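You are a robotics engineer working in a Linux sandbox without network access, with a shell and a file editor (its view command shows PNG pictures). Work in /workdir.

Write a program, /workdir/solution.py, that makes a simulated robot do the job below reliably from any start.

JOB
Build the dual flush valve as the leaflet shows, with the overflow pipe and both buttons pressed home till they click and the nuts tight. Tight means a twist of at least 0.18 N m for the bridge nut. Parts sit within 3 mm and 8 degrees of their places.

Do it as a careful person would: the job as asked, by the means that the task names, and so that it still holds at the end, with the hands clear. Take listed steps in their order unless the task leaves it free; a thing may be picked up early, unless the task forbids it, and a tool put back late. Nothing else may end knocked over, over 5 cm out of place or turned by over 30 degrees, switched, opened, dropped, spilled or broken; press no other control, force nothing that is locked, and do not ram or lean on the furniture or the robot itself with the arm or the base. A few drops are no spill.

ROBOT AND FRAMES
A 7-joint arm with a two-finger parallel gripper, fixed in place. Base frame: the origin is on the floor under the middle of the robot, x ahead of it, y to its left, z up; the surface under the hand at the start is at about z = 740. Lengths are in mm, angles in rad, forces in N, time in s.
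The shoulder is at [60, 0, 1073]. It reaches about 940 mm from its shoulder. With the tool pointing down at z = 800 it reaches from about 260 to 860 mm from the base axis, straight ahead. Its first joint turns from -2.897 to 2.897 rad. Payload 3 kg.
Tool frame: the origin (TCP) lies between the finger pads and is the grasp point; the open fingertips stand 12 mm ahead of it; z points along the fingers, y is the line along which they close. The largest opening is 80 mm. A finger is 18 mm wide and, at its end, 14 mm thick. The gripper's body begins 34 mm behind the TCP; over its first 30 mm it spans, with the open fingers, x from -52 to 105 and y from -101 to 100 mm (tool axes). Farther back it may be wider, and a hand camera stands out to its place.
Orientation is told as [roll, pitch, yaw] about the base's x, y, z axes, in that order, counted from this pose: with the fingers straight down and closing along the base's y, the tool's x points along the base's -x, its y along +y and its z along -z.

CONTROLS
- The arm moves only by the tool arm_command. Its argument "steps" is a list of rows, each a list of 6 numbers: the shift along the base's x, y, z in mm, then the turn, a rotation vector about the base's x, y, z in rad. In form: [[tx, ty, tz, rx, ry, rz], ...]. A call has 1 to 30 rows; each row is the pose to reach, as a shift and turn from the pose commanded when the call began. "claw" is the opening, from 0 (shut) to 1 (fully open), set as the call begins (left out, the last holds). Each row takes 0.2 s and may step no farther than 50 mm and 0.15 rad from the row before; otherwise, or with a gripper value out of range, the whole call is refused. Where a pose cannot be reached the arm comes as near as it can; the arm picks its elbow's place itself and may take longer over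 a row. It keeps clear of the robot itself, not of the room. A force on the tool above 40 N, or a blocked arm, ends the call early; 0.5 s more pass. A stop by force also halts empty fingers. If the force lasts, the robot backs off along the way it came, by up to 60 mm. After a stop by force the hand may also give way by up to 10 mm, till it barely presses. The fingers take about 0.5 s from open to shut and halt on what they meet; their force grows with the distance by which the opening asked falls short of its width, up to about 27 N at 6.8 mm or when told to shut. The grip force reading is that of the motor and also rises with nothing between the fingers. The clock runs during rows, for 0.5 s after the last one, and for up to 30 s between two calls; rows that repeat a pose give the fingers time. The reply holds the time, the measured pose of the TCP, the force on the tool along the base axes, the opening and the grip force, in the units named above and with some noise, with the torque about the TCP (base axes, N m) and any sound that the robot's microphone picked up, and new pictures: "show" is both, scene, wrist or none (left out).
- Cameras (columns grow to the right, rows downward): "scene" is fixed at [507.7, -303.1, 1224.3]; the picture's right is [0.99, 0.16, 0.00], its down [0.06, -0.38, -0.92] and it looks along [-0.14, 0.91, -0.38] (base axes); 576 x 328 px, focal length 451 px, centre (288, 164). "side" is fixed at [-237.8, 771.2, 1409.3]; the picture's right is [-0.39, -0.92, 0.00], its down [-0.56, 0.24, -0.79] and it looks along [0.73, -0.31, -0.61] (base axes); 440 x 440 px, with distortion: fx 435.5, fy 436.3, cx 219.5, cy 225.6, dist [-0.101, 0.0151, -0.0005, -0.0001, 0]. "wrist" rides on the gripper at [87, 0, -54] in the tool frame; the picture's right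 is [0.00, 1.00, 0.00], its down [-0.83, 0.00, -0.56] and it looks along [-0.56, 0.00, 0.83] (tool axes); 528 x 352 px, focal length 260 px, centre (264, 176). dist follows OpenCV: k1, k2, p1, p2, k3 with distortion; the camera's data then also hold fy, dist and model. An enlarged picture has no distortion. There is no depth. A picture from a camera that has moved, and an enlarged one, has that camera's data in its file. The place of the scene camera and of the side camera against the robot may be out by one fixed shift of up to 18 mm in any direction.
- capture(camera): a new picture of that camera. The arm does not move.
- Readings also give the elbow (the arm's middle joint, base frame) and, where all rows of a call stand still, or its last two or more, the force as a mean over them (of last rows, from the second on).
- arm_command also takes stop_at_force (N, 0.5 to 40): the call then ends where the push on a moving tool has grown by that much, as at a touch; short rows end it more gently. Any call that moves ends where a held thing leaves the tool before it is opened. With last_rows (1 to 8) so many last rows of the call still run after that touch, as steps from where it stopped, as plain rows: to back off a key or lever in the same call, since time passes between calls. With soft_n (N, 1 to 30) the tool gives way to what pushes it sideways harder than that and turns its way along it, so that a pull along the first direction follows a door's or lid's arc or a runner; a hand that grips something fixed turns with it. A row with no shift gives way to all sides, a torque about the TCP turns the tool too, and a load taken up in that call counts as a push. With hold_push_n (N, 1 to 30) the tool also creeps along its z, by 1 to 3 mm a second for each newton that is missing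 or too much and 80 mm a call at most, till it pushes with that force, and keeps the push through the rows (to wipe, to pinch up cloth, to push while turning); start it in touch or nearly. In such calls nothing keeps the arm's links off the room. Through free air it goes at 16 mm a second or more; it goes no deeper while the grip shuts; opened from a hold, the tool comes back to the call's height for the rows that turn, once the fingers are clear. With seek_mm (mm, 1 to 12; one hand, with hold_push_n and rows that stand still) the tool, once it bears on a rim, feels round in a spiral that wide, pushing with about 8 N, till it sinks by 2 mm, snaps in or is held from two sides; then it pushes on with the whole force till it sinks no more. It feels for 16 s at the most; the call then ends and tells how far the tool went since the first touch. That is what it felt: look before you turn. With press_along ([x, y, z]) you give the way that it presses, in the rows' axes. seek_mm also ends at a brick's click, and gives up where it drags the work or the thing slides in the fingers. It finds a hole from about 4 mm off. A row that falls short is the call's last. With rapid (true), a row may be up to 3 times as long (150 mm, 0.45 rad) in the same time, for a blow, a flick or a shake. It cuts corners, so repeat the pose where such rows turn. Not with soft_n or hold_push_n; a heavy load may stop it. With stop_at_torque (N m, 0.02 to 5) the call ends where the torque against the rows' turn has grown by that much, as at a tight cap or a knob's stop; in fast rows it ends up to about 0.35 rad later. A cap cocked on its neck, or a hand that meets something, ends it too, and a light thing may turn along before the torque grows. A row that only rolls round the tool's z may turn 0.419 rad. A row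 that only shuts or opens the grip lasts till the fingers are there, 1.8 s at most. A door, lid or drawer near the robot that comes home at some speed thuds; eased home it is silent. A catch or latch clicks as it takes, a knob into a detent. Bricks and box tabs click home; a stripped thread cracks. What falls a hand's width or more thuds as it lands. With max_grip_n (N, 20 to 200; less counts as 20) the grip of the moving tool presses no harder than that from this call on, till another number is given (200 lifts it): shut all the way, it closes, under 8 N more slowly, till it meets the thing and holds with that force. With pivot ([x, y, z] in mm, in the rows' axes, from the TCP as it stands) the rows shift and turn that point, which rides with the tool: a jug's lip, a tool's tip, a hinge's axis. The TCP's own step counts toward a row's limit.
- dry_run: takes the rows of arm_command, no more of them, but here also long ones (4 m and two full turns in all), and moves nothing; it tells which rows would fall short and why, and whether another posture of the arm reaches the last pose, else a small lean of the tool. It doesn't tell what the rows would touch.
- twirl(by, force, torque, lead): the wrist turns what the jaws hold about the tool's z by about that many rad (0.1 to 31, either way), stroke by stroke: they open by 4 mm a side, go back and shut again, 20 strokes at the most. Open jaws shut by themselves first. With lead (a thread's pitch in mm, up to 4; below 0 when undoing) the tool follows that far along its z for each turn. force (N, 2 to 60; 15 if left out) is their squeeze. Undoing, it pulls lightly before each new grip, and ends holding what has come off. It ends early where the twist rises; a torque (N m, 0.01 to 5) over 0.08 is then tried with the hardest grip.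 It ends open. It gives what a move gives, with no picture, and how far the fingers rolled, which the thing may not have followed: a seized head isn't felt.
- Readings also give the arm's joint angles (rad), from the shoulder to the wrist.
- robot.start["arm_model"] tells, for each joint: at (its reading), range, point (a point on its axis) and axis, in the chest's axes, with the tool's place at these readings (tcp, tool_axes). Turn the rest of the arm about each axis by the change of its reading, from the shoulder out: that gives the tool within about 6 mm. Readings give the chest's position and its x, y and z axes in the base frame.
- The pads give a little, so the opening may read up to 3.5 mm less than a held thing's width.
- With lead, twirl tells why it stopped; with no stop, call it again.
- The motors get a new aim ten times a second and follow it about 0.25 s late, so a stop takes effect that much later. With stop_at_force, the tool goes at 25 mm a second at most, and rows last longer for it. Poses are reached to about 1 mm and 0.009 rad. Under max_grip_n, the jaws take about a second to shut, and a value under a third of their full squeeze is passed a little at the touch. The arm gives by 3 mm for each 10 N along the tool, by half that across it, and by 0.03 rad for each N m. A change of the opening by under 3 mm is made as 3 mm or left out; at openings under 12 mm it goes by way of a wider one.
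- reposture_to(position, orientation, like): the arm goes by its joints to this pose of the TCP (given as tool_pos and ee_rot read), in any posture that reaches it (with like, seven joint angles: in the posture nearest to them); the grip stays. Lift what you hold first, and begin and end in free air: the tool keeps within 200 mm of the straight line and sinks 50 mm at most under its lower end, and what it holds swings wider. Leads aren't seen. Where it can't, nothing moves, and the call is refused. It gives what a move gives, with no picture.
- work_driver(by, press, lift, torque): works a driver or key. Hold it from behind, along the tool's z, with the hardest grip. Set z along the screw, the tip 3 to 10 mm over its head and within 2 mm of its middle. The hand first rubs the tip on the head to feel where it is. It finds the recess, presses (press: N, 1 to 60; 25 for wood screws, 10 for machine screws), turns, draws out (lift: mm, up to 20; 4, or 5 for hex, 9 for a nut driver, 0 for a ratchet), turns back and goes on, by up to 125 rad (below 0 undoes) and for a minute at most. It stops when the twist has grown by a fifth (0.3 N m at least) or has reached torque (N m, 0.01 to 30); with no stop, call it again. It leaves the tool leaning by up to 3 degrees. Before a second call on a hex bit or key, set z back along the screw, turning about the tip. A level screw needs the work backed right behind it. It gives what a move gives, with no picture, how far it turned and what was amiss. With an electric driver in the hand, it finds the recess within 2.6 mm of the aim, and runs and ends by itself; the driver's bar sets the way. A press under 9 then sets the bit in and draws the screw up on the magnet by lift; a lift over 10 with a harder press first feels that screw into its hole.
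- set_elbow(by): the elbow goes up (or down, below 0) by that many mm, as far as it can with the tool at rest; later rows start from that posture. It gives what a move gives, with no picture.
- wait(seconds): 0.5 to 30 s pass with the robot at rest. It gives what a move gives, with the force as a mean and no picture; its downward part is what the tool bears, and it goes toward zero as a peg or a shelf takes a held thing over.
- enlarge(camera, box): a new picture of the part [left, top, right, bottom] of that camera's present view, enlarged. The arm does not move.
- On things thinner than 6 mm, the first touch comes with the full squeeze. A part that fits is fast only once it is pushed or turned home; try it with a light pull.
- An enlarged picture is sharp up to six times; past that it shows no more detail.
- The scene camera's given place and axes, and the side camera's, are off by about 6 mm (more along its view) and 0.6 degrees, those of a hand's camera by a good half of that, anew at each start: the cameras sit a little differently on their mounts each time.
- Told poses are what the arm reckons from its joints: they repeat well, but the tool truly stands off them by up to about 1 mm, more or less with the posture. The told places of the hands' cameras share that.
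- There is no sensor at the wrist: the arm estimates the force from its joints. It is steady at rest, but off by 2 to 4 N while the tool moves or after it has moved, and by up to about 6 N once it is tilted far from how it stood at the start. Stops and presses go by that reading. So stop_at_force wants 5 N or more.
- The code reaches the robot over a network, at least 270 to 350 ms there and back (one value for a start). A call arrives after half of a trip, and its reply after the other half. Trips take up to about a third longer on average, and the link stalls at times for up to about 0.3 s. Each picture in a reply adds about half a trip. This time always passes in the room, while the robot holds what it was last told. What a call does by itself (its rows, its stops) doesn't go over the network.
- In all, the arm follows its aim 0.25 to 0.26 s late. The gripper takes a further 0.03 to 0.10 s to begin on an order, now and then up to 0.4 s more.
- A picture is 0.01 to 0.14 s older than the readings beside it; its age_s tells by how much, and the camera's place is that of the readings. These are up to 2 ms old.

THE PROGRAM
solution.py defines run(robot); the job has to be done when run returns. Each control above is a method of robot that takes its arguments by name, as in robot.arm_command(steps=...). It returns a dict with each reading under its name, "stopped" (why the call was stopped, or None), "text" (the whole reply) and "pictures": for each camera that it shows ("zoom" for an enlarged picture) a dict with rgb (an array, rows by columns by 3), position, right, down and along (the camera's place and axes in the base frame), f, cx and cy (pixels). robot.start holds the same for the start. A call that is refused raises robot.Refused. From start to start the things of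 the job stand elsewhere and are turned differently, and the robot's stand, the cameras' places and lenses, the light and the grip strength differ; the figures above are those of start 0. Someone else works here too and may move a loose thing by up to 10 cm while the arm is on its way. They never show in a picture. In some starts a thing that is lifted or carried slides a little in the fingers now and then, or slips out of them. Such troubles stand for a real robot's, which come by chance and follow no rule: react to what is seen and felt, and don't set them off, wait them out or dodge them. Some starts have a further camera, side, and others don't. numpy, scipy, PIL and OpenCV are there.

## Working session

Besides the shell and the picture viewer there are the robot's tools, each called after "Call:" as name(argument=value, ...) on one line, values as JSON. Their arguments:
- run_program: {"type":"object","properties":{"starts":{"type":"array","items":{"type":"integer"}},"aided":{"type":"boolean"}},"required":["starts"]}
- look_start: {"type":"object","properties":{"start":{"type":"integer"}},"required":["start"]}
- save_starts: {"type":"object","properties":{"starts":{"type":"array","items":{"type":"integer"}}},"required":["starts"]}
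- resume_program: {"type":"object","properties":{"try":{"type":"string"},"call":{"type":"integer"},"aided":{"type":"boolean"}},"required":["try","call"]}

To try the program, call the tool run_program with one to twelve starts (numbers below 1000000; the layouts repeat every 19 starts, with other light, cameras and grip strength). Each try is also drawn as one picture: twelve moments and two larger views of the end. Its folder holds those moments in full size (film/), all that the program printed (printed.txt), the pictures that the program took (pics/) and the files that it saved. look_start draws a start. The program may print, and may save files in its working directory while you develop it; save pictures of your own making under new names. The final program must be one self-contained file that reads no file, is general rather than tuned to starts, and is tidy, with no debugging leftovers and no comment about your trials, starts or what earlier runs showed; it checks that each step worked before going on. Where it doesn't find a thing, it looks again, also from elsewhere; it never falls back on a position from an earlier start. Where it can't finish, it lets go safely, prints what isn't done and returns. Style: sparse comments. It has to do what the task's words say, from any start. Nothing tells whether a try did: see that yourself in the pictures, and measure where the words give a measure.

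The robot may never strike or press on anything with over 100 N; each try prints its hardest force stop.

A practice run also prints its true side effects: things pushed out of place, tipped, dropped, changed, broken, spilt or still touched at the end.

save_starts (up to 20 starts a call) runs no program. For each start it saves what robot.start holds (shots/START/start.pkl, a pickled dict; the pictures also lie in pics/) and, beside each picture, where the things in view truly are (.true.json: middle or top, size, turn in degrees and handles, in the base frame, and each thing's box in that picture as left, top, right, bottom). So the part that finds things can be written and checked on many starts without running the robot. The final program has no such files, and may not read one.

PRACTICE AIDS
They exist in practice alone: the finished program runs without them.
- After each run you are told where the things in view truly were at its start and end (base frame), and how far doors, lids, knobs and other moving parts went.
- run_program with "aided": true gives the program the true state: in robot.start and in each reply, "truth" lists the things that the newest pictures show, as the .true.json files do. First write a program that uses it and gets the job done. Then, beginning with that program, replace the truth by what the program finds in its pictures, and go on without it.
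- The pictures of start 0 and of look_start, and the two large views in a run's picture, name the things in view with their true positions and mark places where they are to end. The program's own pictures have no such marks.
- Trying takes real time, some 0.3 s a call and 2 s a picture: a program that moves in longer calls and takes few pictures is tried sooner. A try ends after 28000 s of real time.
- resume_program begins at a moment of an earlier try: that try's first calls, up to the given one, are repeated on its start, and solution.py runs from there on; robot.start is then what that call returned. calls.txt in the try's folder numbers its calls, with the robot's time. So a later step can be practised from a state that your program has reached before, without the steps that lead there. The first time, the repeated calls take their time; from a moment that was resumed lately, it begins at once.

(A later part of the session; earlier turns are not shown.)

```bash
cd /workdir/dev; cat p4_arm.py p5_plan.py
```

```text
# ---------------------------------------------------------------- the arm

DOWNWARD = np.diag([-1.0, 1, -1])
LENS = vec(87, 0, -54)
LENS_AXES = np.array([[0, 1, 0], [-0.8274, 0, -0.5617], [-0.5617, 0, 0.8274]])
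UPPER_ARM, FOREARM, WRIST_OFFSET, HAND_LENGTH = 326.6, 392.8, 88.0, 207.0
SHOULDER_KINK, ELBOW_KINK = 0.2554, 0.2116
EASY, RULED_OUT = 55.0, 1000.0


def bearing(v):
    return float(np.arctan2(v[1], v[0]))


def hand_attitude(yaw, lean=0.0, towards=0.0):
    """Fingers down and turned by yaw, then leant so that they point a little towards that bearing."""
    return turn(lean * heading(towards - np.pi / 2)) @ turn(Z * yaw) @ DOWNWARD


def posture(tool, shoulder):
    """The joint angles with the elbow straight up, the wrist's distance and place, and the forearm's direction."""
    z = tool.axis
    d = tool.p - HAND_LENGTH * z - shoulder
    forearm = unit(unit(level(d)) - 0.6 * Z)
    for _ in range(8):
        across = unit(forearm - (forearm @ z) * z)
        wrist = d - WRIST_OFFSET * across
        out, stretch = unit(level(wrist)), norm(wrist)
        span, rise = min(max(stretch, 150), UPPER_ARM + FOREARM - 0.5), np.arcsin(wrist[2] / stretch)
        slope = rise - np.arccos((FOREARM ** 2 + span ** 2 - UPPER_ARM ** 2) / (2 * FOREARM * span)) - ELBOW_KINK
        last, forearm = forearm, np.cos(slope) * out + np.sin(slope) * Z
        if last @ forearm > 0.99999:
            break
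    upper = rise + np.arccos((UPPER_ARM ** 2 + span ** 2 - FOREARM ** 2) / (2 * UPPER_ARM * span))
    side, bend = np.cross(Z, out), np.cross(forearm, z)
    q2 = np.pi / 2 - upper - SHOULDER_KINK
    q7 = np.arctan2(across @ tool.R[:, 1], -across @ tool.R[:, 0])
    q = vec(bearing(out), q2, 0, np.pi / 2 - slope - q2, np.arctan2(np.cross(side, bend) @ forearm, side @ bend),
            angle(forearm, z), q7 - 2 * np.pi * (q7 > 2.36))
    return q, stretch, shoulder + wrist, forearm


def barrier(excess):
    """A cost that rules a thing out once the excess is above 0, yet shows the way back."""
    return RULED_OUT + 30 * excess if excess > 0 else 0.0


def strain(tool, shoulder):
    """How awkward the pose is for the arm."""
    q, stretch, _, _ = posture(tool, shoulder)
    nearest = norm(level(tool.out(LENS) - shoulder))
    wrist = min(max(0.15 - q[5], abs(q[4]) - 1.2), max(0.35 - q[5], abs(q[4]) - 1.9))
    excess = max((stretch - 712) / 3, (310 - nearest) / 5, 20 * max(q[3] - 2.85, wrist, abs(q[6] + 0.8) - 2.7))
    return (2 * abs(q[6] + 0.5) + 5 * abs(q[4]) + 30 * max(0, 0.4 - q[5]) + 0.1 * max(0, 380 - nearest)
            + 0.3 * max(0, stretch - 680) + 10 * max(0, stretch - 705) + barrier(excess))


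def course(a, b, shoulder, stride=45.0, twist=0.13):
    """Poses from a to b, round the shoulder and within the range of the last joint."""
    def coordinates(pose):
        tilt, d = swing(-Z, pose.axis), pose.p - shoulder
        yaw = bearing((turn(-tilt) @ pose.R @ DOWNWARD)[:, 0])
        return np.r_[norm(level(d)), bearing(d), d[2], tilt, (yaw - bearing(d) + 2.36) % (2 * np.pi)]

    start, change = coordinates(a), coordinates(b) - coordinates(a)
    length = norm(change[:3] * [1, start[0] + max(0, change[0]), 1])
    n = int(np.ceil(max(length / stride, (norm(change[3:6]) + abs(change[6] + change[1])) / twist, 1)))
    poses = []
    for c in start + change * np.arange(1, n + 1)[:, None] / n:
        R = turn(c[3:6]) @ turn(Z * (c[6] + c[1] - 2.36)) @ DOWNWARD
        poses.append(Pose(shoulder + c[0] * heading(c[1]) + c[2] * Z, R))
    return poses


class Arm:
    """The robot in a frame of our choice. aim is the pose last commanded, tool the pose measured."""

    def __init__(self, robot):
        self.robot, self.frame, self.mount = robot, at(0, 0, 0), np.zeros(6)
        self.shoulder = vec(*robot.start["chest position"]) + robot.start["arm_model"]["point"][0]
        self.white = np.full(3, np.nan)
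        self.clicks, self.shut = 0, False
        self.note(robot.start)

    def work_in(self, frame):
        back = frame.inverse()
        self.frame = self.frame * frame
        self.shoulder, self.aim, self.tool = back.out(self.shoulder), back * self.aim, back * self.tool

    def note(self, reply, aim=None):
        self.reply, self.width = reply, reply["width"]
        R = Rotation.from_euler("xyz", reply["ee_rot"]).as_matrix() @ DOWNWARD
        self.tool = self.frame.inverse() * Pose(vec(*reply["tool_pos"]), R)
        self.force = vec(*reply["contact_force"]) @ self.frame.R
        self.clicks += any(sound in str(reply.get("heard")) for sound in ("snap", "click"))
        self.aim = self.tool
        if aim is not None and not reply.get("stopped"):
            shift, twist = self.tool.p - aim.p, turn_of(self.tool.R @ aim.R.T)
            if norm(self.force) > 5:
                self.aim = aim
            elif norm(shift) < 2 and norm(twist) < 0.02:
                self.aim = aim.turned(0.4 * twist, aim.p).moved(0.4 * shift)
        return reply

    def rows(self, poses):
        return [list(self.frame.R @ (pose.p - self.aim.p)) + list(self.frame.R @ turn_of(pose.R @ self.aim.R.T))
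                for pose in poses]

    def move(self, goal, stride=45.0, **options):
        return self.follow(course(self.aim, goal, self.shoulder, stride), **options)

    def follow(self, poses, **options):
        """Returns why the move was stopped, or None."""
        for k in range(0, len(poses), 30):
            leg = poses[k:k + 30]
            if self.note(self.robot.arm_command(steps=self.rows(leg), **options), leg[-1])["stopped"]:
                break
        return self.reply["stopped"]

    def reach(self, goal):
        """A move in free air that is put right if it ends off the mark."""
        for _ in range(3):
            if self.move(goal) or norm(level(self.tool.p - goal.p)) < 0.4:
                break
        return self.reply["stopped"]

    def push(self, goal, force, stride=3.0, till_click=False):
        """Goes down to the goal step by step, giving way sideways where it meets resistance.
        Returns whether it got there (or heard the click) with no more than that force."""
        line, rest, clicks = goal.p.copy(), self.force[2], self.clicks
        inward = unit(level(self.shoulder - goal.p))
        for _ in range(60):
            lag = max(0.0, self.tool.p[2] - self.aim.p[2])
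            if lag > 1.5:
                line[:2] = self.tool.p[:2]
            line[2] = self.aim.p[2] - min(stride, self.tool.p[2] - goal.p[2] + 0.3)
            # Under an upward force the arm also yields outward.
            self.move(Pose(line + 0.25 * max(0.0, lag - 1) * inward, goal.R))
            if self.tool.p[2] < goal.p[2] + 0.6 or till_click and self.clicks > clicks:
                return True
            if self.reply["stopped"] or self.force[2] - rest > force:
                break
        return False

    def seek(self, force):
        """Feels round for the way in, and follows it down."""
        self.note(self.robot.arm_command(steps=[[0] * 6] * 3, hold_push_n=force, seek_mm=3,
                                         press_along=list(self.frame.R @ -Z)))

    def unload(self):
        if norm(self.tool.p - self.aim.p) > 1.5:
            self.move(self.tool)

    def grip(self, width):
        self.shut = width == 0
        self.note(self.robot.arm_command(steps=[[0] * 6] * 2, claw=min(width / 80, 1)), self.aim)

    def pause(self):
        self.note(self.robot.wait(seconds=1), self.aim)

    def twirl(self, by, torque):
        """Returns whether the twist rose to that torque."""
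        self.shut = False
        reply = self.note(self.robot.twirl(by=by, force=15, torque=torque, lead=float(np.copysign(2, by))))
        return "rose to the torque" in str(reply["stopped"])

    def straighten(self):
        """Brings the elbow back on top if it has wandered; wants free air."""
        q = posture(self.tool, self.shoulder)[0]
        q[0] += bearing(self.frame.R[:, 0])
        if np.abs(q - self.reply["joint angles"]).max() > 0.5:
            with suppress(self.robot.Refused):
                self.note(self.robot.reposture_to(position=list(self.reply["tool_pos"]),
                                                  orientation=list(self.reply["ee_rot"]), like=list(q)))

    def view(self, picture):
        view = View(picture, self.frame, self.mount, [self.tool.out(box.corners) for box in fingers(self.width)])
        view.white = self.white
        return view

    def enlarged(self, box):
        return self.robot.enlarge(camera="wrist", box=[int(edge) for edge in box])["pictures"]["zoom"]

    def look(self, point=None, radius=None):
        """The hand camera's whole view, or that of a ball round the point."""
        if point is None:
            return self.view(self.enlarged((0, 0, 528, 352)))
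        q = turn(self.mount[3:]).T @ (LENS_AXES @ (self.tool.into(point) - LENS) - self.mount[:3])
        half = vec(3, 2) * np.clip(round(130 * radius / q[2]), 15, 88)
        middle = np.clip(np.round(260 * q[:2] / q[2]) + [264, 176], half, [528, 352] - half)
        view = self.view(self.enlarged(np.r_[middle - half, middle + half]))
        view.white = self.white * [1, 1, np.nan]
        return view

    def panorama(self):
        return self.view(stitched(self.enlarged((0, 0, 528, 352)), [self.enlarged(box) for box in TILES]))


def facing(point, R, distance):
    """The tool's pose with the point in the middle of the hand camera's view."""
    return Pose(point - R @ (LENS + distance * LENS_AXES[2]), R)


# ---------------------------------------------------------------- planning

HAND = [Box((-25, 25), (-102, 102), (-64, -34)), Box((-32, 32), (-102, 102), (-100, -64)),
        Box((-53, -25), (-20, 20), (-88, -35)), Box((68, 106), (-15, 15), (-78, -35)),
        Box((25, 76), (-9, 9), (-96, -56)), Box((-46, 46), (-46, 46), (-230, -100))]
HAND_SKIN = np.vstack([box.skin(14) for box in HAND[:4]])
PALM, ARM_RADIUS = 34.0, 62.0
# Room left for whatever stands beside the board.
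KEEP_OUT = np.vstack([Box((side * x, side * 480), (-210, 150), (z - 1, z)).skin(12)
                      for side in (1, -1) for x, z in ((348, 42), (392, 72))])
FIXTURE = np.vstack([BLOCK.skin(4), PEG.skin(4)])
STAND_SKIN = np.vstack([piece.skin(4) for piece in WHOLE_STAND.pieces])
LEAFLET_SKIN = LEAFLET.pieces[0].skin(8)
STANDOFF, HOVER = 50.0, 22.0
DIRECT, REGRASP, ONE_REGRASP, TWO_REGRASPS = 0, 50, 85, 185
SPOTS = np.array([(x, y, 0.0) for x in range(-280, 281, 20) for y in range(-150, 51, 20)])


@cache
def finger_skin(width):
    return np.vstack([box.skin(4) for box in fingers(width)[::3]] + [box.corners for box in fingers(width)])


@cache
def hand_bounds(width):
    boxes = fingers(width)[:3] + HAND
    return np.array([[box.lo, box.hi] for box in boxes], np.float32).transpose(1, 2, 0)[..., None]


def height(P):
    return float((P[:, 2] - floor(P)).min())


class Room:
    """What the hand must keep clear of."""

    def __init__(self, shoulder, *clouds):
        self.shoulder, self.points = shoulder, np.vstack(clouds)
        self.columns = np.ascontiguousarray(self.points.T, np.float32)
        self.known_holds = {}

    def gap(self, tool, width, load=None, most=12.0):
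        """The least distance of the hand and of what it holds from the room, up to most."""
        P = tool.R.T.astype(np.float32) @ (self.columns - tool.p[:, None].astype(np.float32))
        gap = most
        if load is not None:
            close = np.abs(P - load.centre[:, None].astype(np.float32)).max(0) < load.shape.reach + most
            gap = load.distance(P[:, close].T).min(initial=gap)
        x, y, z = P[0], np.abs(P[1], out=P[1]), P[2]
        body = (z < most - PALM) & (y < 102 + most) & ((abs(x) < 53 + most) | (abs(x - 53) < 53 + most) & (y < 30))
        P = P[:, body | (z < 12 + most) & (abs(x) < 11 + most) & (y < width / 2 + 26 + most)]
        lo, hi = hand_bounds(round(width))
        d = np.maximum(lo - P[:, None], P[:, None] - hi)
        return float((np.sqrt((np.maximum(d, 0) ** 2).sum(0)) + np.minimum(d.max(0), 0)).min(initial=gap))

    def arm_gap(self, tool):
        _, _, wrist, forearm = posture(tool, self.shoulder)
        # The forearm holds the wrist from one side.
        fork = wrist + 75 * unit(np.cross(forearm, tool.axis))
        balls = np.float32([tool.p - HAND_LENGTH * tool.axis, wrist, (wrist + fork) / 2, fork, fork - 80 * forearm])
        return min(((self.columns - p[:, None]) ** 2).sum(0).min() for p in balls) ** 0.5 - ARM_RADIUS

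    def cost(self, poses, width, least=1.8, enough=np.inf):
        """How tight and how awkward these poses are; the reckoning ends early at enough."""
        cost = strain(poses[0], self.shoulder) + 0.5 * angle(poses[0].axis, -Z) / DEG
        gap = min(8.0, height(poses[0].out(HAND_SKIN)) - 0.5)

        def total():
            return cost + 90 / max(gap, least) + barrier(least - gap)

        for pose in poses:
            if total() >= enough:
                return total()
            gap = self.gap(pose, width, most=gap)
        far = strain(poses[-1], self.shoulder)
        return total() + (far if far > RULED_OUT else 0) + barrier(-self.arm_gap(poses[0]) / 3)

    def admits(self, part, held):
        """Whether the part can go to its place as it is held, with room to spare."""
        if not may_fit(part, held):
            return False
        key = part, *np.round(held.axis * 25), *np.round(held.p / 3)
        if key not in self.known_holds:
            self.known_holds[key] = next(fittings(self, part, held, 2.5), None) is not None
        return self.known_holds[key]

    def backed_out(self, pose, width, load):
        """The pose, drawn back from under anything that overhangs the hand or its load."""
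        for back in range(0, 101, 20):
            foot = pose.moved(-back * level(pose.axis))
            if all(self.gap(foot.moved(Z * z), width, load, 2) >= 2 for z in range(30, 200, 12)):
                return foot
        return pose

    def route(self, start, goal, width, load=None):
        """The corners of the lowest free way up, across and down, or None."""
        feet = [self.backed_out(pose, width, load) for pose in (start, goal)]
        for lift in range(0, 300, 15):
            z = max(start.p[2], goal.p[2]) + lift
            a, b = (pose.moved(Z * (z - pose.p[2])) for pose in feet)
            way = course(a, b, self.shoulder, 14, 0.1)
            margin = 14 if lift else max(6, min(self.gap(pose, width, load, 15) for pose in (start, goal)) - 1)
            if all(self.gap(pose, width, load, margin) >= margin and height(pose.out(HAND_SKIN)) > 20
                   and self.arm_gap(pose) > 10 for pose in way[::5] + way):
                return [feet[0], a, b, feet[1], goal]
        return None


@dataclass
class Grasp:
    tool: Pose
    girth: float
    width: float
    direct: bool
    cost: float

    @property
    def before(self):
        return self.tool.moved(-STANDOFF * self.tool.axis)


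# A hold is told by: spin about the part's axis, pitch against it, skew, height on the part,
# shift across and between the pads, and the spare opening. A pitch of None takes the part by its ends.
HOLD_PLAY = vec(4 * DEG, 3 * DEG, 3 * DEG, 2, 1.2, 0.7, 1)


def holds(part, pose):
    low, high = part.band
    spins = np.arange(0, 360, 10) * DEG + bearing(pose.R[2]) if part.shape.round else (0, np.pi)
    heights = [part.grip - 1.5, *np.arange(max((low + high) / 2, high - 24), low + 2, -max(8, (high - low) / 4))]
    for size in range(0, 181, 5):
        for pitch, z, spin in product({size, -size}, heights if size else [part.grip - 3], spins):
            yield False, vec(spin, pitch * DEG, 0, z, 0, 0, 14)
    if part.shape is ROD:
        for spin, pitch in product(spins, (0, np.pi)):
            yield True, vec(spin, pitch, 0, part.shape.middle[2], 0, 0, 14)


def judge(room, part, pose, by_ends, hold, enough, most):
    """The grasp for that hold, with the cost of taking it and of what is then left to do."""
    spin, pitch, skew, z, across, between, spare = hold
    R = pose.R @ turn(Z * spin) @ DOWNWARD @ turn(Y * pitch if not by_ends else X * np.pi / 2 * np.cos(pitch))
    R = R @ turn(Z * skew)
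    roll, girth = abs(R[2, 1]), part.shape.hi[2] if by_ends else part.girth
    if R[2, 2] > -0.6 or roll > 0.42 or abs(skew) > 9 * DEG or not 5 <= spare <= 14:
        return None
    centre = pose.out(part.shape.middle if by_ends else Z * z)
    width = girth + round(spare)
    tool = Pose(centre + R @ vec(across, between, -3), R)
    cost = 20 * roll + 2 * abs(skew) / DEG + 3 * abs(between) + abs(across) + 0.1 * max(0, part.grip - z)
    fits = may_fit(part, tool.inverse() * pose)
    cost += 1.2 * angle(tool.axis, -pose.axis) / DEG if fits and part.shape is not ROD else 0
    left = DIRECT if fits else REGRASP
    if left > most or cost + left + 16 + 0.5 * angle(tool.axis, -Z) / DEG >= enough:
        return None
    tool = tool.moved(Z * max(0.0, 1.9 - min(height(tool.out(finger_skin(w))) for w in (width, girth))))
    left = effort(room, part, tool.inverse() * pose, girth)
    if left > most:
        return None
    line = centre + grid(2, 1, R[:, 0], R[:, 2])[::3] if by_ends else pose.out(np.outer(np.arange(*part.band) + 0.5, Z))
    x, _, z = tool.into(line).T
    covered = ((abs(x) < 7) & (z > -5) & (z < 10.5)).sum()
    own = Room(room.shoulder, pose.out(part.shape.points)).gap(tool, width, most=6)
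    cost += left + 60 / np.clip(covered, 1, 12) + barrier((2 if part.shape is SEAL else 5) - covered) + 12 / max(own, 1) + barrier(1.2 - own)
    way = [tool.moved(d) for d in (0 * Z, 15 * Z, 35 * Z, -20 * tool.axis, -STANDOFF * tool.axis)]
    return Grasp(tool, girth, width, left == DIRECT, cost + room.cost(way, width, enough=enough - cost))


def best_grasp(room, part, pose, most, patient):
    """The best grasp of the part with no more than that effort left after it, or None."""
    found = []
    for by_ends, hold in holds(part, pose):
        best = found[0][0].cost if found else np.inf
        grasp = judge(room, part, pose, by_ends, hold, best if best < EASY else np.inf, most)
        if grasp is not None:
            found = sorted(found + [(grasp, by_ends, hold)], key=lambda f: f[0].cost)[:12]
    chance = np.random.default_rng(0)

    def improved(grasp, by_ends, hold, steps):
        for size in np.linspace(1.5, 0.2, steps):
            trial = hold + size * HOLD_PLAY * chance.normal(size=7) * (chance.random(7) < 0.5)
            trial[0] = trial[0] if part.shape.round else hold[0]
            trial[6] = min(trial[6], 14) if grasp.cost < RULED_OUT else chance.uniform(5, 14)
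            better = judge(room, part, pose, by_ends, trial, grasp.cost, most)
            if better is not None and better.cost < grasp.cost:
                grasp, hold = better, trial
        return grasp, by_ends, hold

    for steps, enough in ((150, EASY), (1000, RULED_OUT))[:1 + patient]:
        if found and found[0][0].cost >= enough:
            found = sorted((improved(*f, steps) for f in found), key=lambda f: f[0].cost)
    return found[0][0] if found and found[0][0].cost < RULED_OUT else None


def plan(room, part, pose):
    """The best grasp of the part, or None. Those that leave less to do are sought first."""
    grasps = []
    for patient, most in product((False, True), (DIRECT, ONE_REGRASP, TWO_REGRASPS)):
        if all(grasp.cost > most and not patient for grasp in grasps):
            grasps += filter(None, [best_grasp(room, part, pose, most, patient)])
    return min(grasps, key=lambda grasp: grasp.cost, default=None)


def squared(part, held, girth):
    """The part's pose in the tool's frame once the pads have turned it square and centred it."""
    if part.shape.round:
        normal = unit(Y - held.axis[1] * held.axis) if girth == part.girth else held.axis
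    else:
        normal = held.R[:, 1]
    held = held.turned(swing(normal * np.sign(normal[1]), Y), 0 * Z)
    return held.moved(-Y * held.out(part.shape.middle)[1])


def may_fit(part, held, slack=0.0):
    """Whether the part is held straight enough for its place; held is its pose in the tool's frame."""
    return angle(held.axis, -Z) < slack + DEG * {ROD: 52, PIPE: 11, BRIDGE: 11}.get(part.shape, 16)


def fittings(room, part, held, least):
    """Ever better poses in which to let the part go at its place."""
    best = RULED_OUT
    for spin in np.arange(0, 360, 6 if part.shape.round else 180) * DEG:
        tool = part.place * at(0, 0, 0, spin) * held.inverse()
        if not part.seat.p[:2].any():
            tip = tool.into(VALVE.pose.out(Z * part.tip))[2] - 11 * np.sin(angle(tool.axis, -Z))
            tool = tool.moved(Z * max(0, 4 - PALM - tip) / -tool.axis[2])
        rise = part.tip + HOVER - (tool * held).p[2]
        cost = room.cost([tool.moved(Z * z) for z in np.linspace(0, rise, 5)], part.girth + 8, least, best)
        if cost < best:
            best = cost
            yield tool


def fitting(room, part, held):
    """The best pose in which to let the part go at its place, or None."""
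    return [None, *fittings(room, part, held, 1.2)][-1] if may_fit(part, held, 4 * DEG) else None


def from_above(room, point, width):
    """The best pose with the fingers straight down at the point."""
    poses = [Pose(point, hand_attitude(yaw)) for yaw in np.arange(0, 360, 10) * DEG]
    return min(poses, key=lambda pose: room.cost([pose.moved(Z * z) for z in (0, 20, 40)], width, 1.2))


def release(part, held, girth, lying, leeway=1.0):
    """How to hold the tool over level ground so that the part, let go, comes to rest upright or lying.
    Returns the tool's pose and a cost for what the part has left to turn and fall, or None."""
    radius, length = part.shape.hi[1:]
    slack = {NUT: 24, TUBE: 13, PIPE: 6, ROD: 1}.get(part.shape, 32) * DEG
    slack = leeway * (min(20 * DEG, 0.7 * np.arctan2(length / 2, radius)) if lying else slack)
    most_drop = 15 * leeway if lying and length < 16 else 0
    axis = DOWNWARD @ held.axis
    fault = swing(axis, unit(level(axis)) if lying else Z)
    ways = []
    for left in np.arange(max(0, norm(fault) - 48 * DEG), min(slack, norm(fault)) + 1e-6, 3 * DEG):
        R = turn(fault - unit(fault) * left) @ DOWNWARD
        load = Body(part.shape, Pose(0 * Z, R) * held)
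        tool = Pose(-Z * load.points[:, 2].min() - level(load.centre), R)
        clearance = min(tool.out(finger_skin(girth + 8))[:, 2].min(), tool.out(HAND_SKIN)[:, 2].min() - 3)
        if clearance > 4 - 3 * leeway:
            return tool, left / DEG
        if 3 - clearance < most_drop:
            ways.append((tool.moved(Z * (3 - clearance)), left / DEG + 2 * (3 - clearance)))
    return min(ways, key=lambda way: way[1], default=None)


def effort(room, part, held, girth):
    """What is still to do with the part held so, in the units of Room.cost."""
    if room.admits(part, held):
        return DIRECT
    upright = part.shape is not ROD and release(part, held, girth, False)
    if upright:
        return REGRASP + upright[1]
    lying = part.shape.round and part.shape is not SEAL and release(part, held, girth, True)
    if lying:
        return ONE_REGRASP if part.shape is ROD else TWO_REGRASPS - 50 + lying[1]
    return np.inf


def open_spots(room, radius):
    """Places on the board with the most room round them, in easy reach."""
    things = room.points[room.points[:, 2] > 2, :2]
    free = np.array([np.hypot(*(things - spot[:2]).T).min() for spot in SPOTS])
    merit = np.minimum(free, 110) - 0.3 * abs(np.hypot(*(SPOTS - room.shoulder)[:, :2].T) - 590)
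    spots = []
    for k in np.argsort(-merit):
        if free[k] > radius + 15 and all(norm(SPOTS[k] - spot) > 70 for spot in spots):
            spots.append(SPOTS[k])
    return spots[:6]


def setting_down(room, part, held, girth, aside=False):
    """The tool's pose for setting the part down so that it can be taken better, and where it will rest."""
    for lying in (False, True) if part.shape is not ROD or aside else (True,):
        way = release(part, held, girth, lying) or release(part, held, girth, lying, 1.25)
        if way is None:
            continue
        poses = [at(*spot, yaw) * way[0] for spot in open_spots(room, part.shape.reach)
                 for yaw in np.arange(0, 360, 30) * DEG]
        costs = [room.cost([pose, pose.moved(Z * 40)], girth + 8, 1.0) + 0.2 * k for k, pose in enumerate(poses)]
        best, found = (np.inf, None), 0
        for k in np.argsort(costs)[:20]:
            if costs[k] > RULED_OUT or found > 3 * lying:
                break
            load = poses[k] * held
            # A lying tube is propped up by its flange.
            R = turn(swing(load.axis, unit(level(load.axis)) - 0.13 * Z * (part.shape is TUBE) if lying else Z)) @ load.R
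            rest = centred(part.shape, resting(part.shape, R, load.out(part.shape.middle)[None])[0], R).pose
            grasp = best_grasp(room, part, rest, ONE_REGRASP if lying and part.shape is not ROD else DIRECT, False)
            if grasp is not None:
                found += 1
                best = min(best, (grasp.cost + costs[k], (poses[k], rest)), key=lambda option: option[0])
        if found:
            return best[1]
    return None


# A stroke is told by: its bearing and length, its offset from the part's middle, and the hand's attitude.
STROKE_LIMITS = vec(-np.pi, 25, -0.4, -np.pi, 0, -np.pi), vec(np.pi, 130, 0.4, np.pi, 62 * DEG, np.pi)
STROKE_PLAY = vec(8 * DEG, 8, 0.1, 6 * DEG, 4 * DEG, 10 * DEG)


def judge_stroke(room, body, stroke, enough):
    """The cost of that stroke with the shut fingertips, and the tool's poses along it."""
    way, length, offset, *attitude = stroke
    d, R, reach = heading(way), hand_attitude(*attitude), body.shape.reach
    things, end = room.points[room.points[:, 2] > 2], body.centre + length * d
    free, astray = (np.hypot(*(P - end)[:, :2].T).min() for P in (things, SPOTS))
    cost = 2 * max(0, 70 - free) + 2 * max(0, astray - 15) + 30 * abs(offset) + 20 * abs(np.sin(2 * (way - attitude[0])))
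    cost += barrier(10 * abs(R[2, 1]) - 4.2)
    if cost >= enough:
        return np.inf, None
    things = things[np.abs(things - body.centre).max(1) < reach + length]
    gaps = [body.distance(things - s * d).min(initial=1) for s in np.linspace(0, length, 6)]
    cost += barrier(gaps[0] - min(gaps) - 1)
    tool = Pose(body.centre + offset * reach * np.cross(Z, d) - 8 * R[:, 2], R)
    own, tips = Room(room.shoulder, body.points), finger_skin(0)
    for back in np.arange(8, reach + 30, 4):
        start = tool.moved(-back * d)
        if cost >= enough or own.gap(start.moved(Z * (2 - height(start.out(tips)))), 0, most=3) >= 3:
            break
    stroke = [start.moved(s * d) for s in np.linspace(0, length + 4, int(length / 12) + 2)]
    rise = Z * (2 - min(height(pose.out(tips)) for pose in stroke))
    start, *_, end = stroke = [pose.moved(rise) for pose in stroke]
    way_in = [start.moved(-s * start.axis) for s in (0, 8, 20, STANDOFF)]
    cost += barrier(own.gap(start.moved(10 * d), 0) + 2) + barrier(2 - min(own.gap(pose, 0) for pose in way_in))
    cost += room.cost(stroke + way_in[2:] + [end.moved(-STANDOFF * end.axis)], 0, 1.5, enough - cost)
    return cost, stroke


def nudging(room, body):
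    """The tool's poses along the best stroke that pushes the body into the open, or None."""
    chance, found = np.random.default_rng(0), []
    for stroke in chance.uniform(*STROKE_LIMITS, (3000, 6)):
        cost, poses = judge_stroke(room, body, stroke, found[-1][0] if len(found) == 10 else np.inf)
        found = sorted(found + [(cost, poses, stroke)], key=lambda f: f[0])[:10]
    for size, k in product(np.linspace(1.5, 0.2, 200), range(10)):
        stroke = found[k][2] + size * STROKE_PLAY * chance.normal(size=6) * (chance.random(6) < 0.5)
        stroke[[1, 4]] = stroke[[1, 4]].clip(*np.array(STROKE_LIMITS)[:, [1, 4]])
        found[k] = min(found[k], (*judge_stroke(room, body, stroke, found[k][0]), stroke), key=lambda f: f[0])
    cost, poses, _ = min(found, key=lambda f: f[0])
    return poses if cost < RULED_OUT else None
```

```bash
cd /workdir/dev; cat p6_job.py p7_work.py
```

```text
# ---------------------------------------------------------------- the job

TABLE_HEIGHT = 740.0
# Round the stand, for calibration: yaw and lean in degrees, distance.
ORBIT = (-60, 0, 300), (-15, 15, 330), (30, -10, 260), (75, 0, 340), (120, 15, 280), (165, 20, 270)
# Over the board, for the survey: the camera's place, yaw and lean in degrees.
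STATIONS = ([(vec(x, -220, 330), 90, -10) for x in (-220, 0, 220)]
            + [(vec(x, 100, 390), 260, 20) for x in (200, 0, -200)])
SEARCH_ORDER = "green", "blue", "gold", "black", "grey", "white", "chrome"


class Trouble(Exception):
    pass


class Scene:
    """Where things are, and the looking that finds it out."""

    def __init__(self, arm):
        self.arm, self.parts = arm, kit()
        VALVE.pose = ORIGIN
        self.fixed = [VALVE, Body(Shape(BLOCK), ORIGIN)]
        self.fixed_points, self.surveys = None, 0
        self.parts[0].pose = SEAL_REST

    def bodies(self, *without):
        return self.fixed + [part.body for part in self.parts if (part.fitted or part.pose) and part not in without]

    def fitted(self, *without):
        return [part.body for part in self.parts if part.fitted and part not in without]

    def room(self, *without, seated=()):
        parts = [body.points for body in self.bodies(*without, *seated)[len(self.fixed):]]
        parts += [part.place.out(part.shape.points) for part in seated]
        return Room(self.arm.shoulder, self.fixed_points, VALVE.pose.out(STAND_SKIN), *parts)

    def travel(self, goal, carried=None, held=None):
        arm = self.arm
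        load = Body(carried.shape, held) if carried else None
        way = self.room(carried).route(arm.aim, goal, arm.width, load)
        if way is None:
            raise Trouble("there is no free way")
        for pose in way:
            if norm(pose.p - arm.aim.p) + 100 * norm(pose.R - arm.aim.R) > 0.5 and arm.move(pose):
                raise Trouble(f"the arm stopped on its way: {arm.reply['stopped']}")

    def find_jig(self):
        arm = self.arm
        ahead = bearing(arm.tool.p - arm.shoulder)
        for swivel, yaw in product(vec(0, -35, 35) * DEG, vec(0, -50, 50, -100, 100) * DEG):
            spot = level(arm.shoulder) + 460 * heading(ahead + swivel) + (TABLE_HEIGHT + 390) * Z
            arm.move(Pose(spot, hand_attitude(ahead + swivel + yaw)))
            score, jig = find_stand(arm.look(), TABLE_HEIGHT - TABLE_TOP)
            if score > 0.35:
                arm.mount[:] = 0
                jig, score = calibrate(self.orbit(jig.out(85 * Z)), jig, arm.mount)
                if score > LIKELY:
                    arm.work_in(jig)
                    self.fixed_points = np.vstack([FIXTURE, KEEP_OUT])
                    return
        raise Trouble("the valve stand is nowhere to be seen")

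    def orbit(self, point):
        arm, views = self.arm, []
        out = bearing(point - arm.shoulder)
        for yaw, lean, distance in ORBIT:
            for more in range(0, 31, 10):
                R = hand_attitude(out + yaw * DEG, (lean + more) * DEG, out)
                pose = facing(point, R, distance)
                pose = facing(point, R, distance + 1.3 * max(0, point[2] + 125 - pose.p[2]))
                if strain(pose, arm.shoulder) < EASY:
                    arm.move(pose)
                    views.append(arm.look(point, 80))
                    break
        return views

    def overview(self):
        arm, views = self.arm, []
        aside = (0, 1, -1)[self.surveys % 3]
        self.surveys += 1
        for spot, yaw, lean in STATIONS:
            spot, yaw = spot + 60 * aside * X, yaw + 15 * aside
            out = bearing(spot - arm.shoulder)
            R = hand_attitude(min(yaw * DEG, out + 185 * DEG), lean * DEG, out)
            poses = [Pose(spot - R @ LENS + shift * heading(out), R) for shift in sorted(range(-150, 151, 15), key=abs)]
            self.travel(next((pose for pose in poses if strain(pose, arm.shoulder) < EASY), poses[0]))
            arm.straighten()
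            views.append(arm.panorama())
            views[-1].white = board_tone(views[-1])
        arm.white = np.median([view.white for view in views], 0) * [1, 1, np.nan]
        return views

    def survey(self):
        """Looks the whole board over and finds every loose part that isn't where it was."""
        views = self.overview()
        if len(self.fixed) < 3:
            score, leaflet = find_leaflet(views)
            self.fixed.append(Body(LEAFLET, leaflet))
            self.fixed_points = np.vstack([FIXTURE, KEEP_OUT[~bare_table(views, KEEP_OUT)], leaflet.out(LEAFLET_SKIN)])
        else:
            self.track_stand(views, self.fitted(), True)
        loose = [part for part in self.parts if not part.fitted]
        for part in loose:
            if part.pose is not None and settle(views, part, part.body, self.screens(part, views))[0] < LIKELY:
                self.look_again(part)
        loose.sort(key=lambda part: (SEARCH_ORDER.index(part.colour), -part.shape.reach))
        doubtful = []
        for tilts, part in product([(0,), (35, 90)], loose):
            if part.pose is None:
                doubtful += self.search(part, views, tilts)
        for _, part, body in sorted(doubtful, key=lambda find: -find[0]):
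            if part.pose is None and not overlaps(body, self.bodies()):
                part.pose = body.pose

    def screens(self, part, views):
        return near(self.bodies(part), part.body.centre, views, part.shape.reach)

    def search(self, part, views, tilts):
        """Sets the part's pose if it shows beyond doubt; else returns the doubtful finds."""
        known, doubtful = self.bodies(), []
        for _, seed in candidates(views, part, tilts, known):
            score, body = identify(views, part, seed, known)
            if score < 0.2:
                continue
            if score < 0.65 or body.pose.axis[2] < 0.9999 or not on_level(body):
                score, body = identify(self.close_ups(body, part), part, body, known)
            margin = score - enough_for(part)
            if margin > 0.13 and not overlaps(body, known):
                part.pose = body.pose
                return []
            if margin > 0:
                doubtful.append((margin, part, body))
        return doubtful

    def vantages(self, body, part, count):
        """Poses from which the body shows well, from different sides."""
        shoulder, room, centre = self.arm.shoulder, self.room(), body.centre
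        out = bearing(centre - shoulder)
        options = []
        for yaw in np.arange(-105, 176, 35) * DEG:
            poses = [facing(centre, hand_attitude(out + yaw, lean * DEG, out), distance)
                     for distance in (240, 300, 380) for lean in (0, 12, -12, 24)]
            costs = [strain(pose, shoulder) + 0.8 * k for k, pose in enumerate(poses)]
            for k in np.argsort(costs):
                pose = poses[k]
                if costs[k] < EASY and room.gap(pose, 80, most=25) >= 25 and room.arm_gap(pose) > 10:
                    eye = pose.out(LENS)
                    P = body.edges(eye)[0][::3]
                    hidden = np.any([b.hides(P, eye) for b in self.bodies(part)], 0).mean()
                    options.append((costs[k] + 60 * hidden, yaw, pose))
                    break
        chosen = []
        while options and len(chosen) < count:
            _, yaw, pose = min(options, key=lambda option: option[0])
            chosen.append(pose)
            options = [option for option in options if abs(option[1] - yaw) > 50 * DEG]
        return chosen

    def close_ups(self, body, part, count=2):
        views = []
        for pose in self.vantages(body, part, count):
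            self.travel(pose)
            views.append(self.arm.look(body.centre, body.shape.reach + 22))
        return views

    def look_again(self, part):
        for count in 2, 4:
            views = self.close_ups(part.body, part, count)
            score, body = settle(views, part, part.body, self.screens(part, views))
            if score < 0.7 or body.pose.axis[2] < 0.9999:
                score, body = max((score, body), identify(views, part, part.body, self.bodies(part)),
                                  key=lambda fit: fit[0])
            if abs(score - enough_for(part) + 0.05) > 0.1:
                break
        part.pose = body.pose if score > enough_for(part) - 0.04 else None

    def locate(self, part):
        """Brings the part's pose up to date, looking everywhere if it has gone."""
        for last in False, False, True:
            if part.pose is not None:
                self.look_again(part)
            if part.pose is not None or last:
                return
            self.survey()

    def grasp_for(self, part):
        """The best grasp of the part where it is, or None. Either end of the pipe or seal may be its top."""
        poses = [part.pose] + [end_for_end(part.body).pose] * (part.shape in (PIPE, SEAL))
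        options = [(plan(self.room(part), part, pose), pose) for pose in poses if pose.axis[2] > -0.5 or len(poses) < 2]
        grasp, part.pose = min(options, key=lambda option: option[0].cost if option[0] else np.inf)
        return grasp

    def track_stand(self, views, screens, wide):
        """Brings the stand's pose up to date; wide lets it have moved far."""
        stand, shifts = Body(STAND, VALVE.pose), grid(16, 2)
        views = [view for view in views if agreement(view, stand, screens)[1] > 0.08]
        if not views:
            return
        best = 0.0, stand
        for yaw in np.arange(-15, 16, 3) * DEG if wide else ():
            guess = Body(STAND, VALVE.pose.turned(Z * yaw, VALVE.pose.p))
            scores = sum(edge_scores(view, guess, shifts, 2, screens) for view in views)
            if scores.max() > best[0]:
                best = scores.max(), Body(STAND, guess.pose.moved(shifts[scores.argmax()]))
        fits = [refine(views, guess, play((1, 1, 0.05), yaw=0.01), (3, 2, 1.2, 0.7), screens)
                for guess in (stand, best[1])[:1 + wide]]
        shares = [np.mean([agreement(view, fit, screens)[0] for view in views]) for fit in fits]
        if max(shares) < 0.3:
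            raise Trouble("the stand doesn't show where it was")
        pose = fits[np.argmax(shares)].pose
        VALVE.pose = Pose(level(pose.p), pose.R)

    def find_on_stand(self, part):
        """The part as it is seen on its guide, or None."""
        arm, whole, close = self.arm, [], []
        for pose in self.vantages(part.body, part, 4):
            self.travel(pose)
            whole.append(arm.look(VALVE.centre, 105))
            close.append(arm.look(part.body.centre, part.shape.reach + 22))
            if len(whole) > 1:
                self.track_stand(whole, self.fitted(), True)
                score, body = on_guide(whole + close, part, self.screens(part, close))
                if score > (SURE if len(whole) < 4 else LIKELY):
                    return body
        return None


def on_guide(views, part, screens):
    """The part's likeliest pose along its guide, with the belief in it."""
    lifts = np.arange(-1, part.tip + 3 - part.seat.p[2], 0.5)
    seated, shifts = Body(part.shape, part.place), np.outer(lifts, Z)
    scores = sum(edge_scores(view, seated, shifts, 1) * colour_scores(view, seated, part.colour, shifts)
                 for view in views)
    guesses = [part.body.pose]
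    for _ in range(3):
        guesses.append(part.place.moved(shifts[scores.argmax()]))
        scores[abs(lifts - lifts[scores.argmax()]) < 3] = 0
    fits = [refine(views, Body(part.shape, pose), play((0.4, 0.4, 1.5), 0.01, 0.003), screens=screens)
            for pose in guesses]
    fits.append(refine(views, Body(part.shape, part.place.moved(shifts[-10])), play((2, 2, 3), 0.2, 0.003),
                       (4, 3, 2, 1.2, 0.7), screens))
    return max(((belief(views, part, fit, screens), fit) for fit in fits), key=lambda option: option[0])


def bare_table(views, P):
    """Under which of the points some view shows the table and nothing on it."""
    bare = np.zeros(len(P), bool)
    patches = level(P)[:, None] + TABLE_TOP * Z + grid(24, 12)
    for view in views:
        hits = gather(view.cache["paper"], 1, view.pixel(patches.reshape(-1, 3)), np.zeros((1, 2)))
        bare |= hits.reshape(len(P), -1).mean(1) > 0.9
    return bare


TIGHT, TIGHT_ENOUGH = 0.27, 0.21
SEATED = 3.0


@dataclass
class Load:
    """What the hand holds, how it was taken, and its pose in the tool's frame."""

    part: Part
    grasp: Grasp
    held: Pose

    def raised(self, tool, z):
        """The tool's pose with the part's foot at that height."""
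        return tool.moved(Z * (z - (tool * self.held).p[2]))

    def lined_up(self, tool, place):
        """The tool's pose, changed as little as may be, that holds the part straight over the place."""
        pose = tool * self.held
        fault = swing(pose.axis, Z)
        if not self.part.shape.round:
            fault += Z * np.arctan(np.tan(bearing(place.R[:, 0]) - bearing(pose.R[:, 0])))
        return tool.turned(fault, pose.p).moved(level(place.p - pose.p))


def in_hand(view, tool, body):
    """The held body as the view shows it, and the agreement. Between the pads it may sag and swing."""
    y = tool.R[:, 1]
    sag = unit((Z @ y) * y - Z)
    shifts = [np.r_[d, 0, 0, 0] for d in (1.5 * sag, 0.7 * y)]
    turns = [np.r_[np.cross(w, body.centre - tool.p), w] for w in (0.02 * y, 0.01 * np.cross(y, sag))]
    best = -1.0, body
    for pitch, drop in product((0, 0.1, -0.1, 0.2, -0.2), (0, 3, 6, -3, 9)):
        guess = Body(body.shape, body.pose.turned(y * pitch, tool.p).moved(sag * drop))
        fit = refine([view], guess, np.array(shifts + turns), (2, 1.2, 0.7, 0.4, 0.3))
        share = agreement(view, fit)[0] - 0.1 * bool(pitch or drop)
        best = max(best, (share, fit), key=lambda option: option[0])
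        if best[0] > SURE and drop == 9:
            break
    return best


class Fitter:
    def __init__(self, robot):
        self.arm = Arm(robot)
        self.scene = Scene(self.arm)
        self.load = None

    def build(self):
        self.scene.find_jig()
        self.scene.survey()
        for part in self.scene.parts:
            if part.shape is PIPE:
                self.look_ahead()
            self.fit(part)

    def look_ahead(self):
        """Moves awkward parts into the open before the valve grows in their way."""
        scene = self.scene
        for k, part in enumerate(scene.parts):
            if part.fitted or part.pose is None:
                continue
            later = plan(scene.room(part, seated=scene.parts[:k]), part, part.pose)
            now = None if later and later.direct else scene.grasp_for(part)
            if now and (later is None or now.cost < later.cost - 5):
                try:
                    self.move_aside(part)
                except Trouble as trouble:
                    self.recover(part, trouble)

    def fit(self, part):
        setbacks = 0
        for _ in range(24):
            try:
                self.secure(part) if part.fitted else self.bring(part)
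            except Trouble as trouble:
                setbacks += 1
                if setbacks > 7:
                    raise
                self.recover(part, trouble)
            if part.done:
                return
        raise Trouble(f"the {part.name} won't go home")

    def recover(self, part, trouble):
        print(f"Setback: {trouble}.")
        self.let_go()
        if not part.fitted:
            self.scene.survey()

    def bring(self, part):
        """Takes the part to its place, or else to where it can be taken better."""
        scene = self.scene
        scene.locate(part)
        if part.pose is None:
            # The stand is the one place left to look.
            part.fitted = True
            raise Trouble(f"the {part.name} is nowhere to be seen")
        grasp = scene.grasp_for(part)
        if grasp is None:
            return self.nudge(part) or self.make_room(part)
        self.take(part, grasp)
        tool = fitting(scene.room(part), part, self.load.held) if grasp.direct else None
        self.set_down() if tool is None else self.put_on(tool)

    def nudge(self, part):
        """Pushes the part toward the open with the shut fingertips; returns whether there was a way to."""
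        arm, scene = self.arm, self.scene
        stroke = nudging(scene.room(part), part.body)
        if stroke is None:
            return False
        start, back = stroke[0], -stroke[0].axis
        arm.grip(0)
        scene.travel(start.moved(STANDOFF * back))
        arm.move(start.moved(22 * back), stride=15)
        if not arm.move(start, stride=3, stop_at_force=8):
            arm.follow(stroke[1:], stop_at_force=8)
            spot = part.body.centre + arm.tool.p - start.p
            part.pose = centred(part.shape, resting(part.shape, part.pose.R, spot[None])[0], part.pose.R).pose
        arm.move(arm.aim.moved(STANDOFF * back), stride=15)
        return True

    def make_room(self, part):
        scene = self.scene
        others = [other for other in scene.parts if other.pose is not None and not other.fitted and other is not part
                  and other.body.distance(part.body.points).min() < 110]
        for other in sorted(others, key=lambda other: norm(other.body.centre - part.body.centre))[:3]:
            if plan(scene.room(part, other), part, part.pose) and self.move_aside(other):
                return
        raise Trouble(f"the fingers can't get at the {part.name}")

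    def move_aside(self, part):
        """Returns whether the part could be taken."""
        self.scene.locate(part)
        grasp = part.pose and self.scene.grasp_for(part)
        if grasp is not None:
            self.take(part, grasp)
            self.set_down(aside=True)
        return grasp is not None

    def take(self, part, grasp):
        arm, scene = self.arm, self.scene
        arm.grip(grasp.width)
        scene.travel(grasp.before)
        views = [arm.look(part.body.centre, part.shape.reach + 12)]
        screens = scene.screens(part, views)
        body = refine(views, part.body, play((2, 2, 0.05)), (2, 1.2, 0.7, 0.5), screens)
        if belief(views, part, body, screens) < 0.3:
            raise Trouble(f"the {part.name} isn't where it was")
        grasp.tool = grasp.tool.moved(body.centre - part.body.centre)
        part.pose = body.pose
        arm.move(grasp.tool.moved(-22 * grasp.tool.axis), stride=15)
        arm.move(grasp.tool, stride=3, stop_at_force=8)
        if norm(arm.tool.p - grasp.tool.p) > 3:
            raise Trouble(f"the fingers met something by the {part.name}")
        arm.grip(0)
        if abs(arm.width - grasp.girth + 1) > 3.5:
            raise Trouble(f"the fingers missed the {part.name}")
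        self.load = Load(part, grasp, squared(part, arm.tool.inverse() * part.pose, grasp.girth))
        if arm.move(arm.aim.moved(30 * Z), stride=10):
            raise Trouble(f"the {part.name} didn't come along")
        self.sight_load()

    def holding(self):
        return self.load is not None and abs(self.arm.width - self.load.grasp.girth + 1) < 4

    def sight_load(self):
        arm, load = self.arm, self.load
        body = Body(load.part.shape, arm.tool * load.held)
        share, body = in_hand(arm.look(body.centre, body.shape.reach + 12), arm.tool, body)
        if share < 0.3 or not self.holding():
            raise Trouble(f"the {load.part.name} isn't in the fingers as it was")
        load.held = arm.tool.inverse() * body.pose

    def sight_place(self, part):
        """Where the part has to go, as seen from above it."""
        arm = self.arm
        carried = [Body(part.shape, arm.tool * self.load.held)] if self.load else []
        self.scene.track_stand([arm.look()], self.scene.fitted() + carried, False)
        if part.onto is None:
            return part.place
        view = arm.look(level(part.place.p) + Z * part.tip, 40)
        screens = self.scene.fitted(part.onto) + carried
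        seen = refine([view], part.onto.body, play((0.3, 0.3, 0.05), yaw=0.003), (1.5, 1.0, 0.6, 0.4), screens)
        return seen.pose * part.onto.seat.inverse() * part.seat

    def set_down(self, aside=False):
        load = self.load
        way = setting_down(self.scene.room(load.part), load.part, load.held, load.grasp.girth, aside)
        if way is None:
            raise Trouble(f"there is no place for the {load.part.name}")
        self.put_down(way[0])
        load.part.pose = way[1]

    def put_down(self, tool):
        arm, load = self.arm, self.load
        self.scene.travel(tool.moved(20 * Z), load.part, load.held)
        arm.move(tool.moved(-1.5 * Z), stride=2, stop_at_force=6)
        arm.unload()
        self.let_go(put_back=False)

    def let_go(self, put_back=True):
        """Opens the hand, after putting back what it still holds, and draws it clear."""
        arm, load = self.arm, self.load
        arm.pause()
        if put_back and load and not load.part.fitted:
            if self.holding():
                with suppress(Trouble):
                    return self.put_down(load.grasp.tool)
            load.part.fitted = norm(level((arm.tool * load.held).p - load.part.place.p)) < 15
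        self.load = None
        if arm.shut:
            arm.grip(arm.width + 9)
        arm.move(arm.aim.moved(40 * Z), stride=20)

    def put_on(self, tool):
        arm, load = self.arm, self.load
        part, clicks = load.part, arm.clicks
        for _ in range(3):
            self.scene.travel(load.raised(tool, part.tip + HOVER), part, load.held)
            self.sight_load()
            tool = load.lined_up(tool, self.sight_place(part))
            if self.enter(tool):
                break
        else:
            self.scene.travel(load.raised(tool, part.tip + HOVER), part, load.held)
            raise Trouble(f"the {part.name} doesn't go on")
        part.fitted, part.lift = True, part.proud
        # A short part has led the hand to where it goes in; a tall one has rather leant over.
        goal = arm.aim.moved(Z * min(0, tool.p[2] - arm.aim.p[2]) + level(tool.p - arm.aim.p) * part.grip / 100)
        if part.clicks:
            arm.push(goal.moved(-3 * Z), 27, till_click=True)
        elif part.shape is TUBE:
            arm.push(goal.moved(-2 * Z), 33)
        elif part.shape is not NUT:
            arm.push(goal, 36 if part.shape is SEAL else 7)
        part.locked = part.clicks and arm.clicks > clicks
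        if part.shape is SEAL:
            part.lift = (arm.tool * load.held).p[2] - part.seat.p[2]
        arm.unload()
        self.let_go()

    def enter(self, tool):
        """Starts the part on its guide; returns whether it is on."""
        arm, load = self.arm, self.load
        part = load.part
        goal = load.raised(tool, max(part.tip - 12, part.seat.p[2] + part.proud))
        force = 30 if part.shape is SEAL else 7
        arm.reach(load.raised(tool, part.tip + 4))
        if self.holding():
            arm.push(goal, force)
        if self.holding() and arm.tool.p[2] > goal.p[2] + 2.5:
            arm.unload()
            arm.seek(force)
        if not self.holding():
            raise Trouble(f"the {part.name} has left the fingers")
        return arm.tool.p[2] < goal.p[2] + 2.5

    def secure(self, part):
        """Looks at the part on the stand, and does what is still needed."""
        body = self.scene.find_on_stand(part)
        if body is None:
            part.fitted, part.pose = False, None
            raise Trouble(f"the {part.name} isn't on the stand")
        part.lift = body.pose.p[2] - part.seat.p[2]
        started = body.pose.p[2] < part.tip - 3 and angle(body.pose.axis, Z) < 8 * DEG
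        needs_lock = part.clicks or part.shape is NUT
        if started and (part.shape is SEAL or part.lift < SEATED and part.locked == needs_lock):
            part.done = True
            part.lift = 0.0
        elif started and part.shape is NUT:
            self.tighten(part)
        elif started and (part.clicks or part.shape is TUBE):
            self.press(part)
        else:
            part.fitted, part.pose = False, body.pose

    def hover_over(self, part, height, width):
        """Brings the empty hand over the fitted part; returns the tool's pose for that height above its foot."""
        arm, scene = self.arm, self.scene
        tool = from_above(scene.room(part), part.place.p + Z * height, width)
        arm.grip(width)
        scene.travel(tool.moved(Z * (part.lift + 35)))
        return tool.moved(level(self.sight_place(part).p - tool.p) + Z * part.lift)

    def press(self, part):
        """Presses the part home with the shut fingertips."""
        arm, clicks = self.arm, self.arm.clicks
        tool = self.hover_over(part, part.shape.hi[2] + 12, 0)
        arm.reach(tool.moved(5 * Z))
        there = arm.push(tool.moved(-Z * (part.lift + 3)), 36, stride=2, till_click=True)
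        part.locked = part.clicks and (arm.clicks > clicks or not there and part.lift < 1.8)
        arm.move(tool.moved(35 * Z))

    def tighten(self, part):
        arm = self.arm
        tool = self.hover_over(part, part.grip + 2, part.girth + 12)
        arm.reach(tool.moved(16 * Z))
        arm.move(tool, stride=3, stop_at_force=8)
        if norm(arm.tool.p - tool.p) > 3:
            raise Trouble(f"the fingers met something by the {part.name}")
        if part.locked:
            # It has seized above the bridge: undo it and start it again.
            arm.twirl(-5, TIGHT)
            part.locked = False
        down = part.seat.p[2] + part.grip + 3.5
        stops, misses = 0, 0
        while stops < 2 and misses < 8 and arm.tool.p[2] > down - 5:
            # A weak grip may slip short of the full torque.
            by = 2.5 if stops or misses > 3 else 6 if arm.tool.p[2] < down else 20
            tight = arm.twirl(by, TIGHT if misses < 4 else TIGHT_ENOUGH)
            stops, misses = stops + tight, misses + (not tight)
        part.locked = stops > 0
        arm.move(arm.aim.moved(40 * Z), stride=20)


def run(robot):
    fitter = Fitter(robot)
    try:
        fitter.build()
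    except (Trouble, robot.Refused) as trouble:
        print(f"Stopped: {trouble}.")
        with suppress(Trouble, robot.Refused):
            fitter.let_go()
    undone = [part.name for part in fitter.scene.parts if not part.done]
    print(f"Not in place: {', '.join(undone)}." if undone else "The valve is built.")
```

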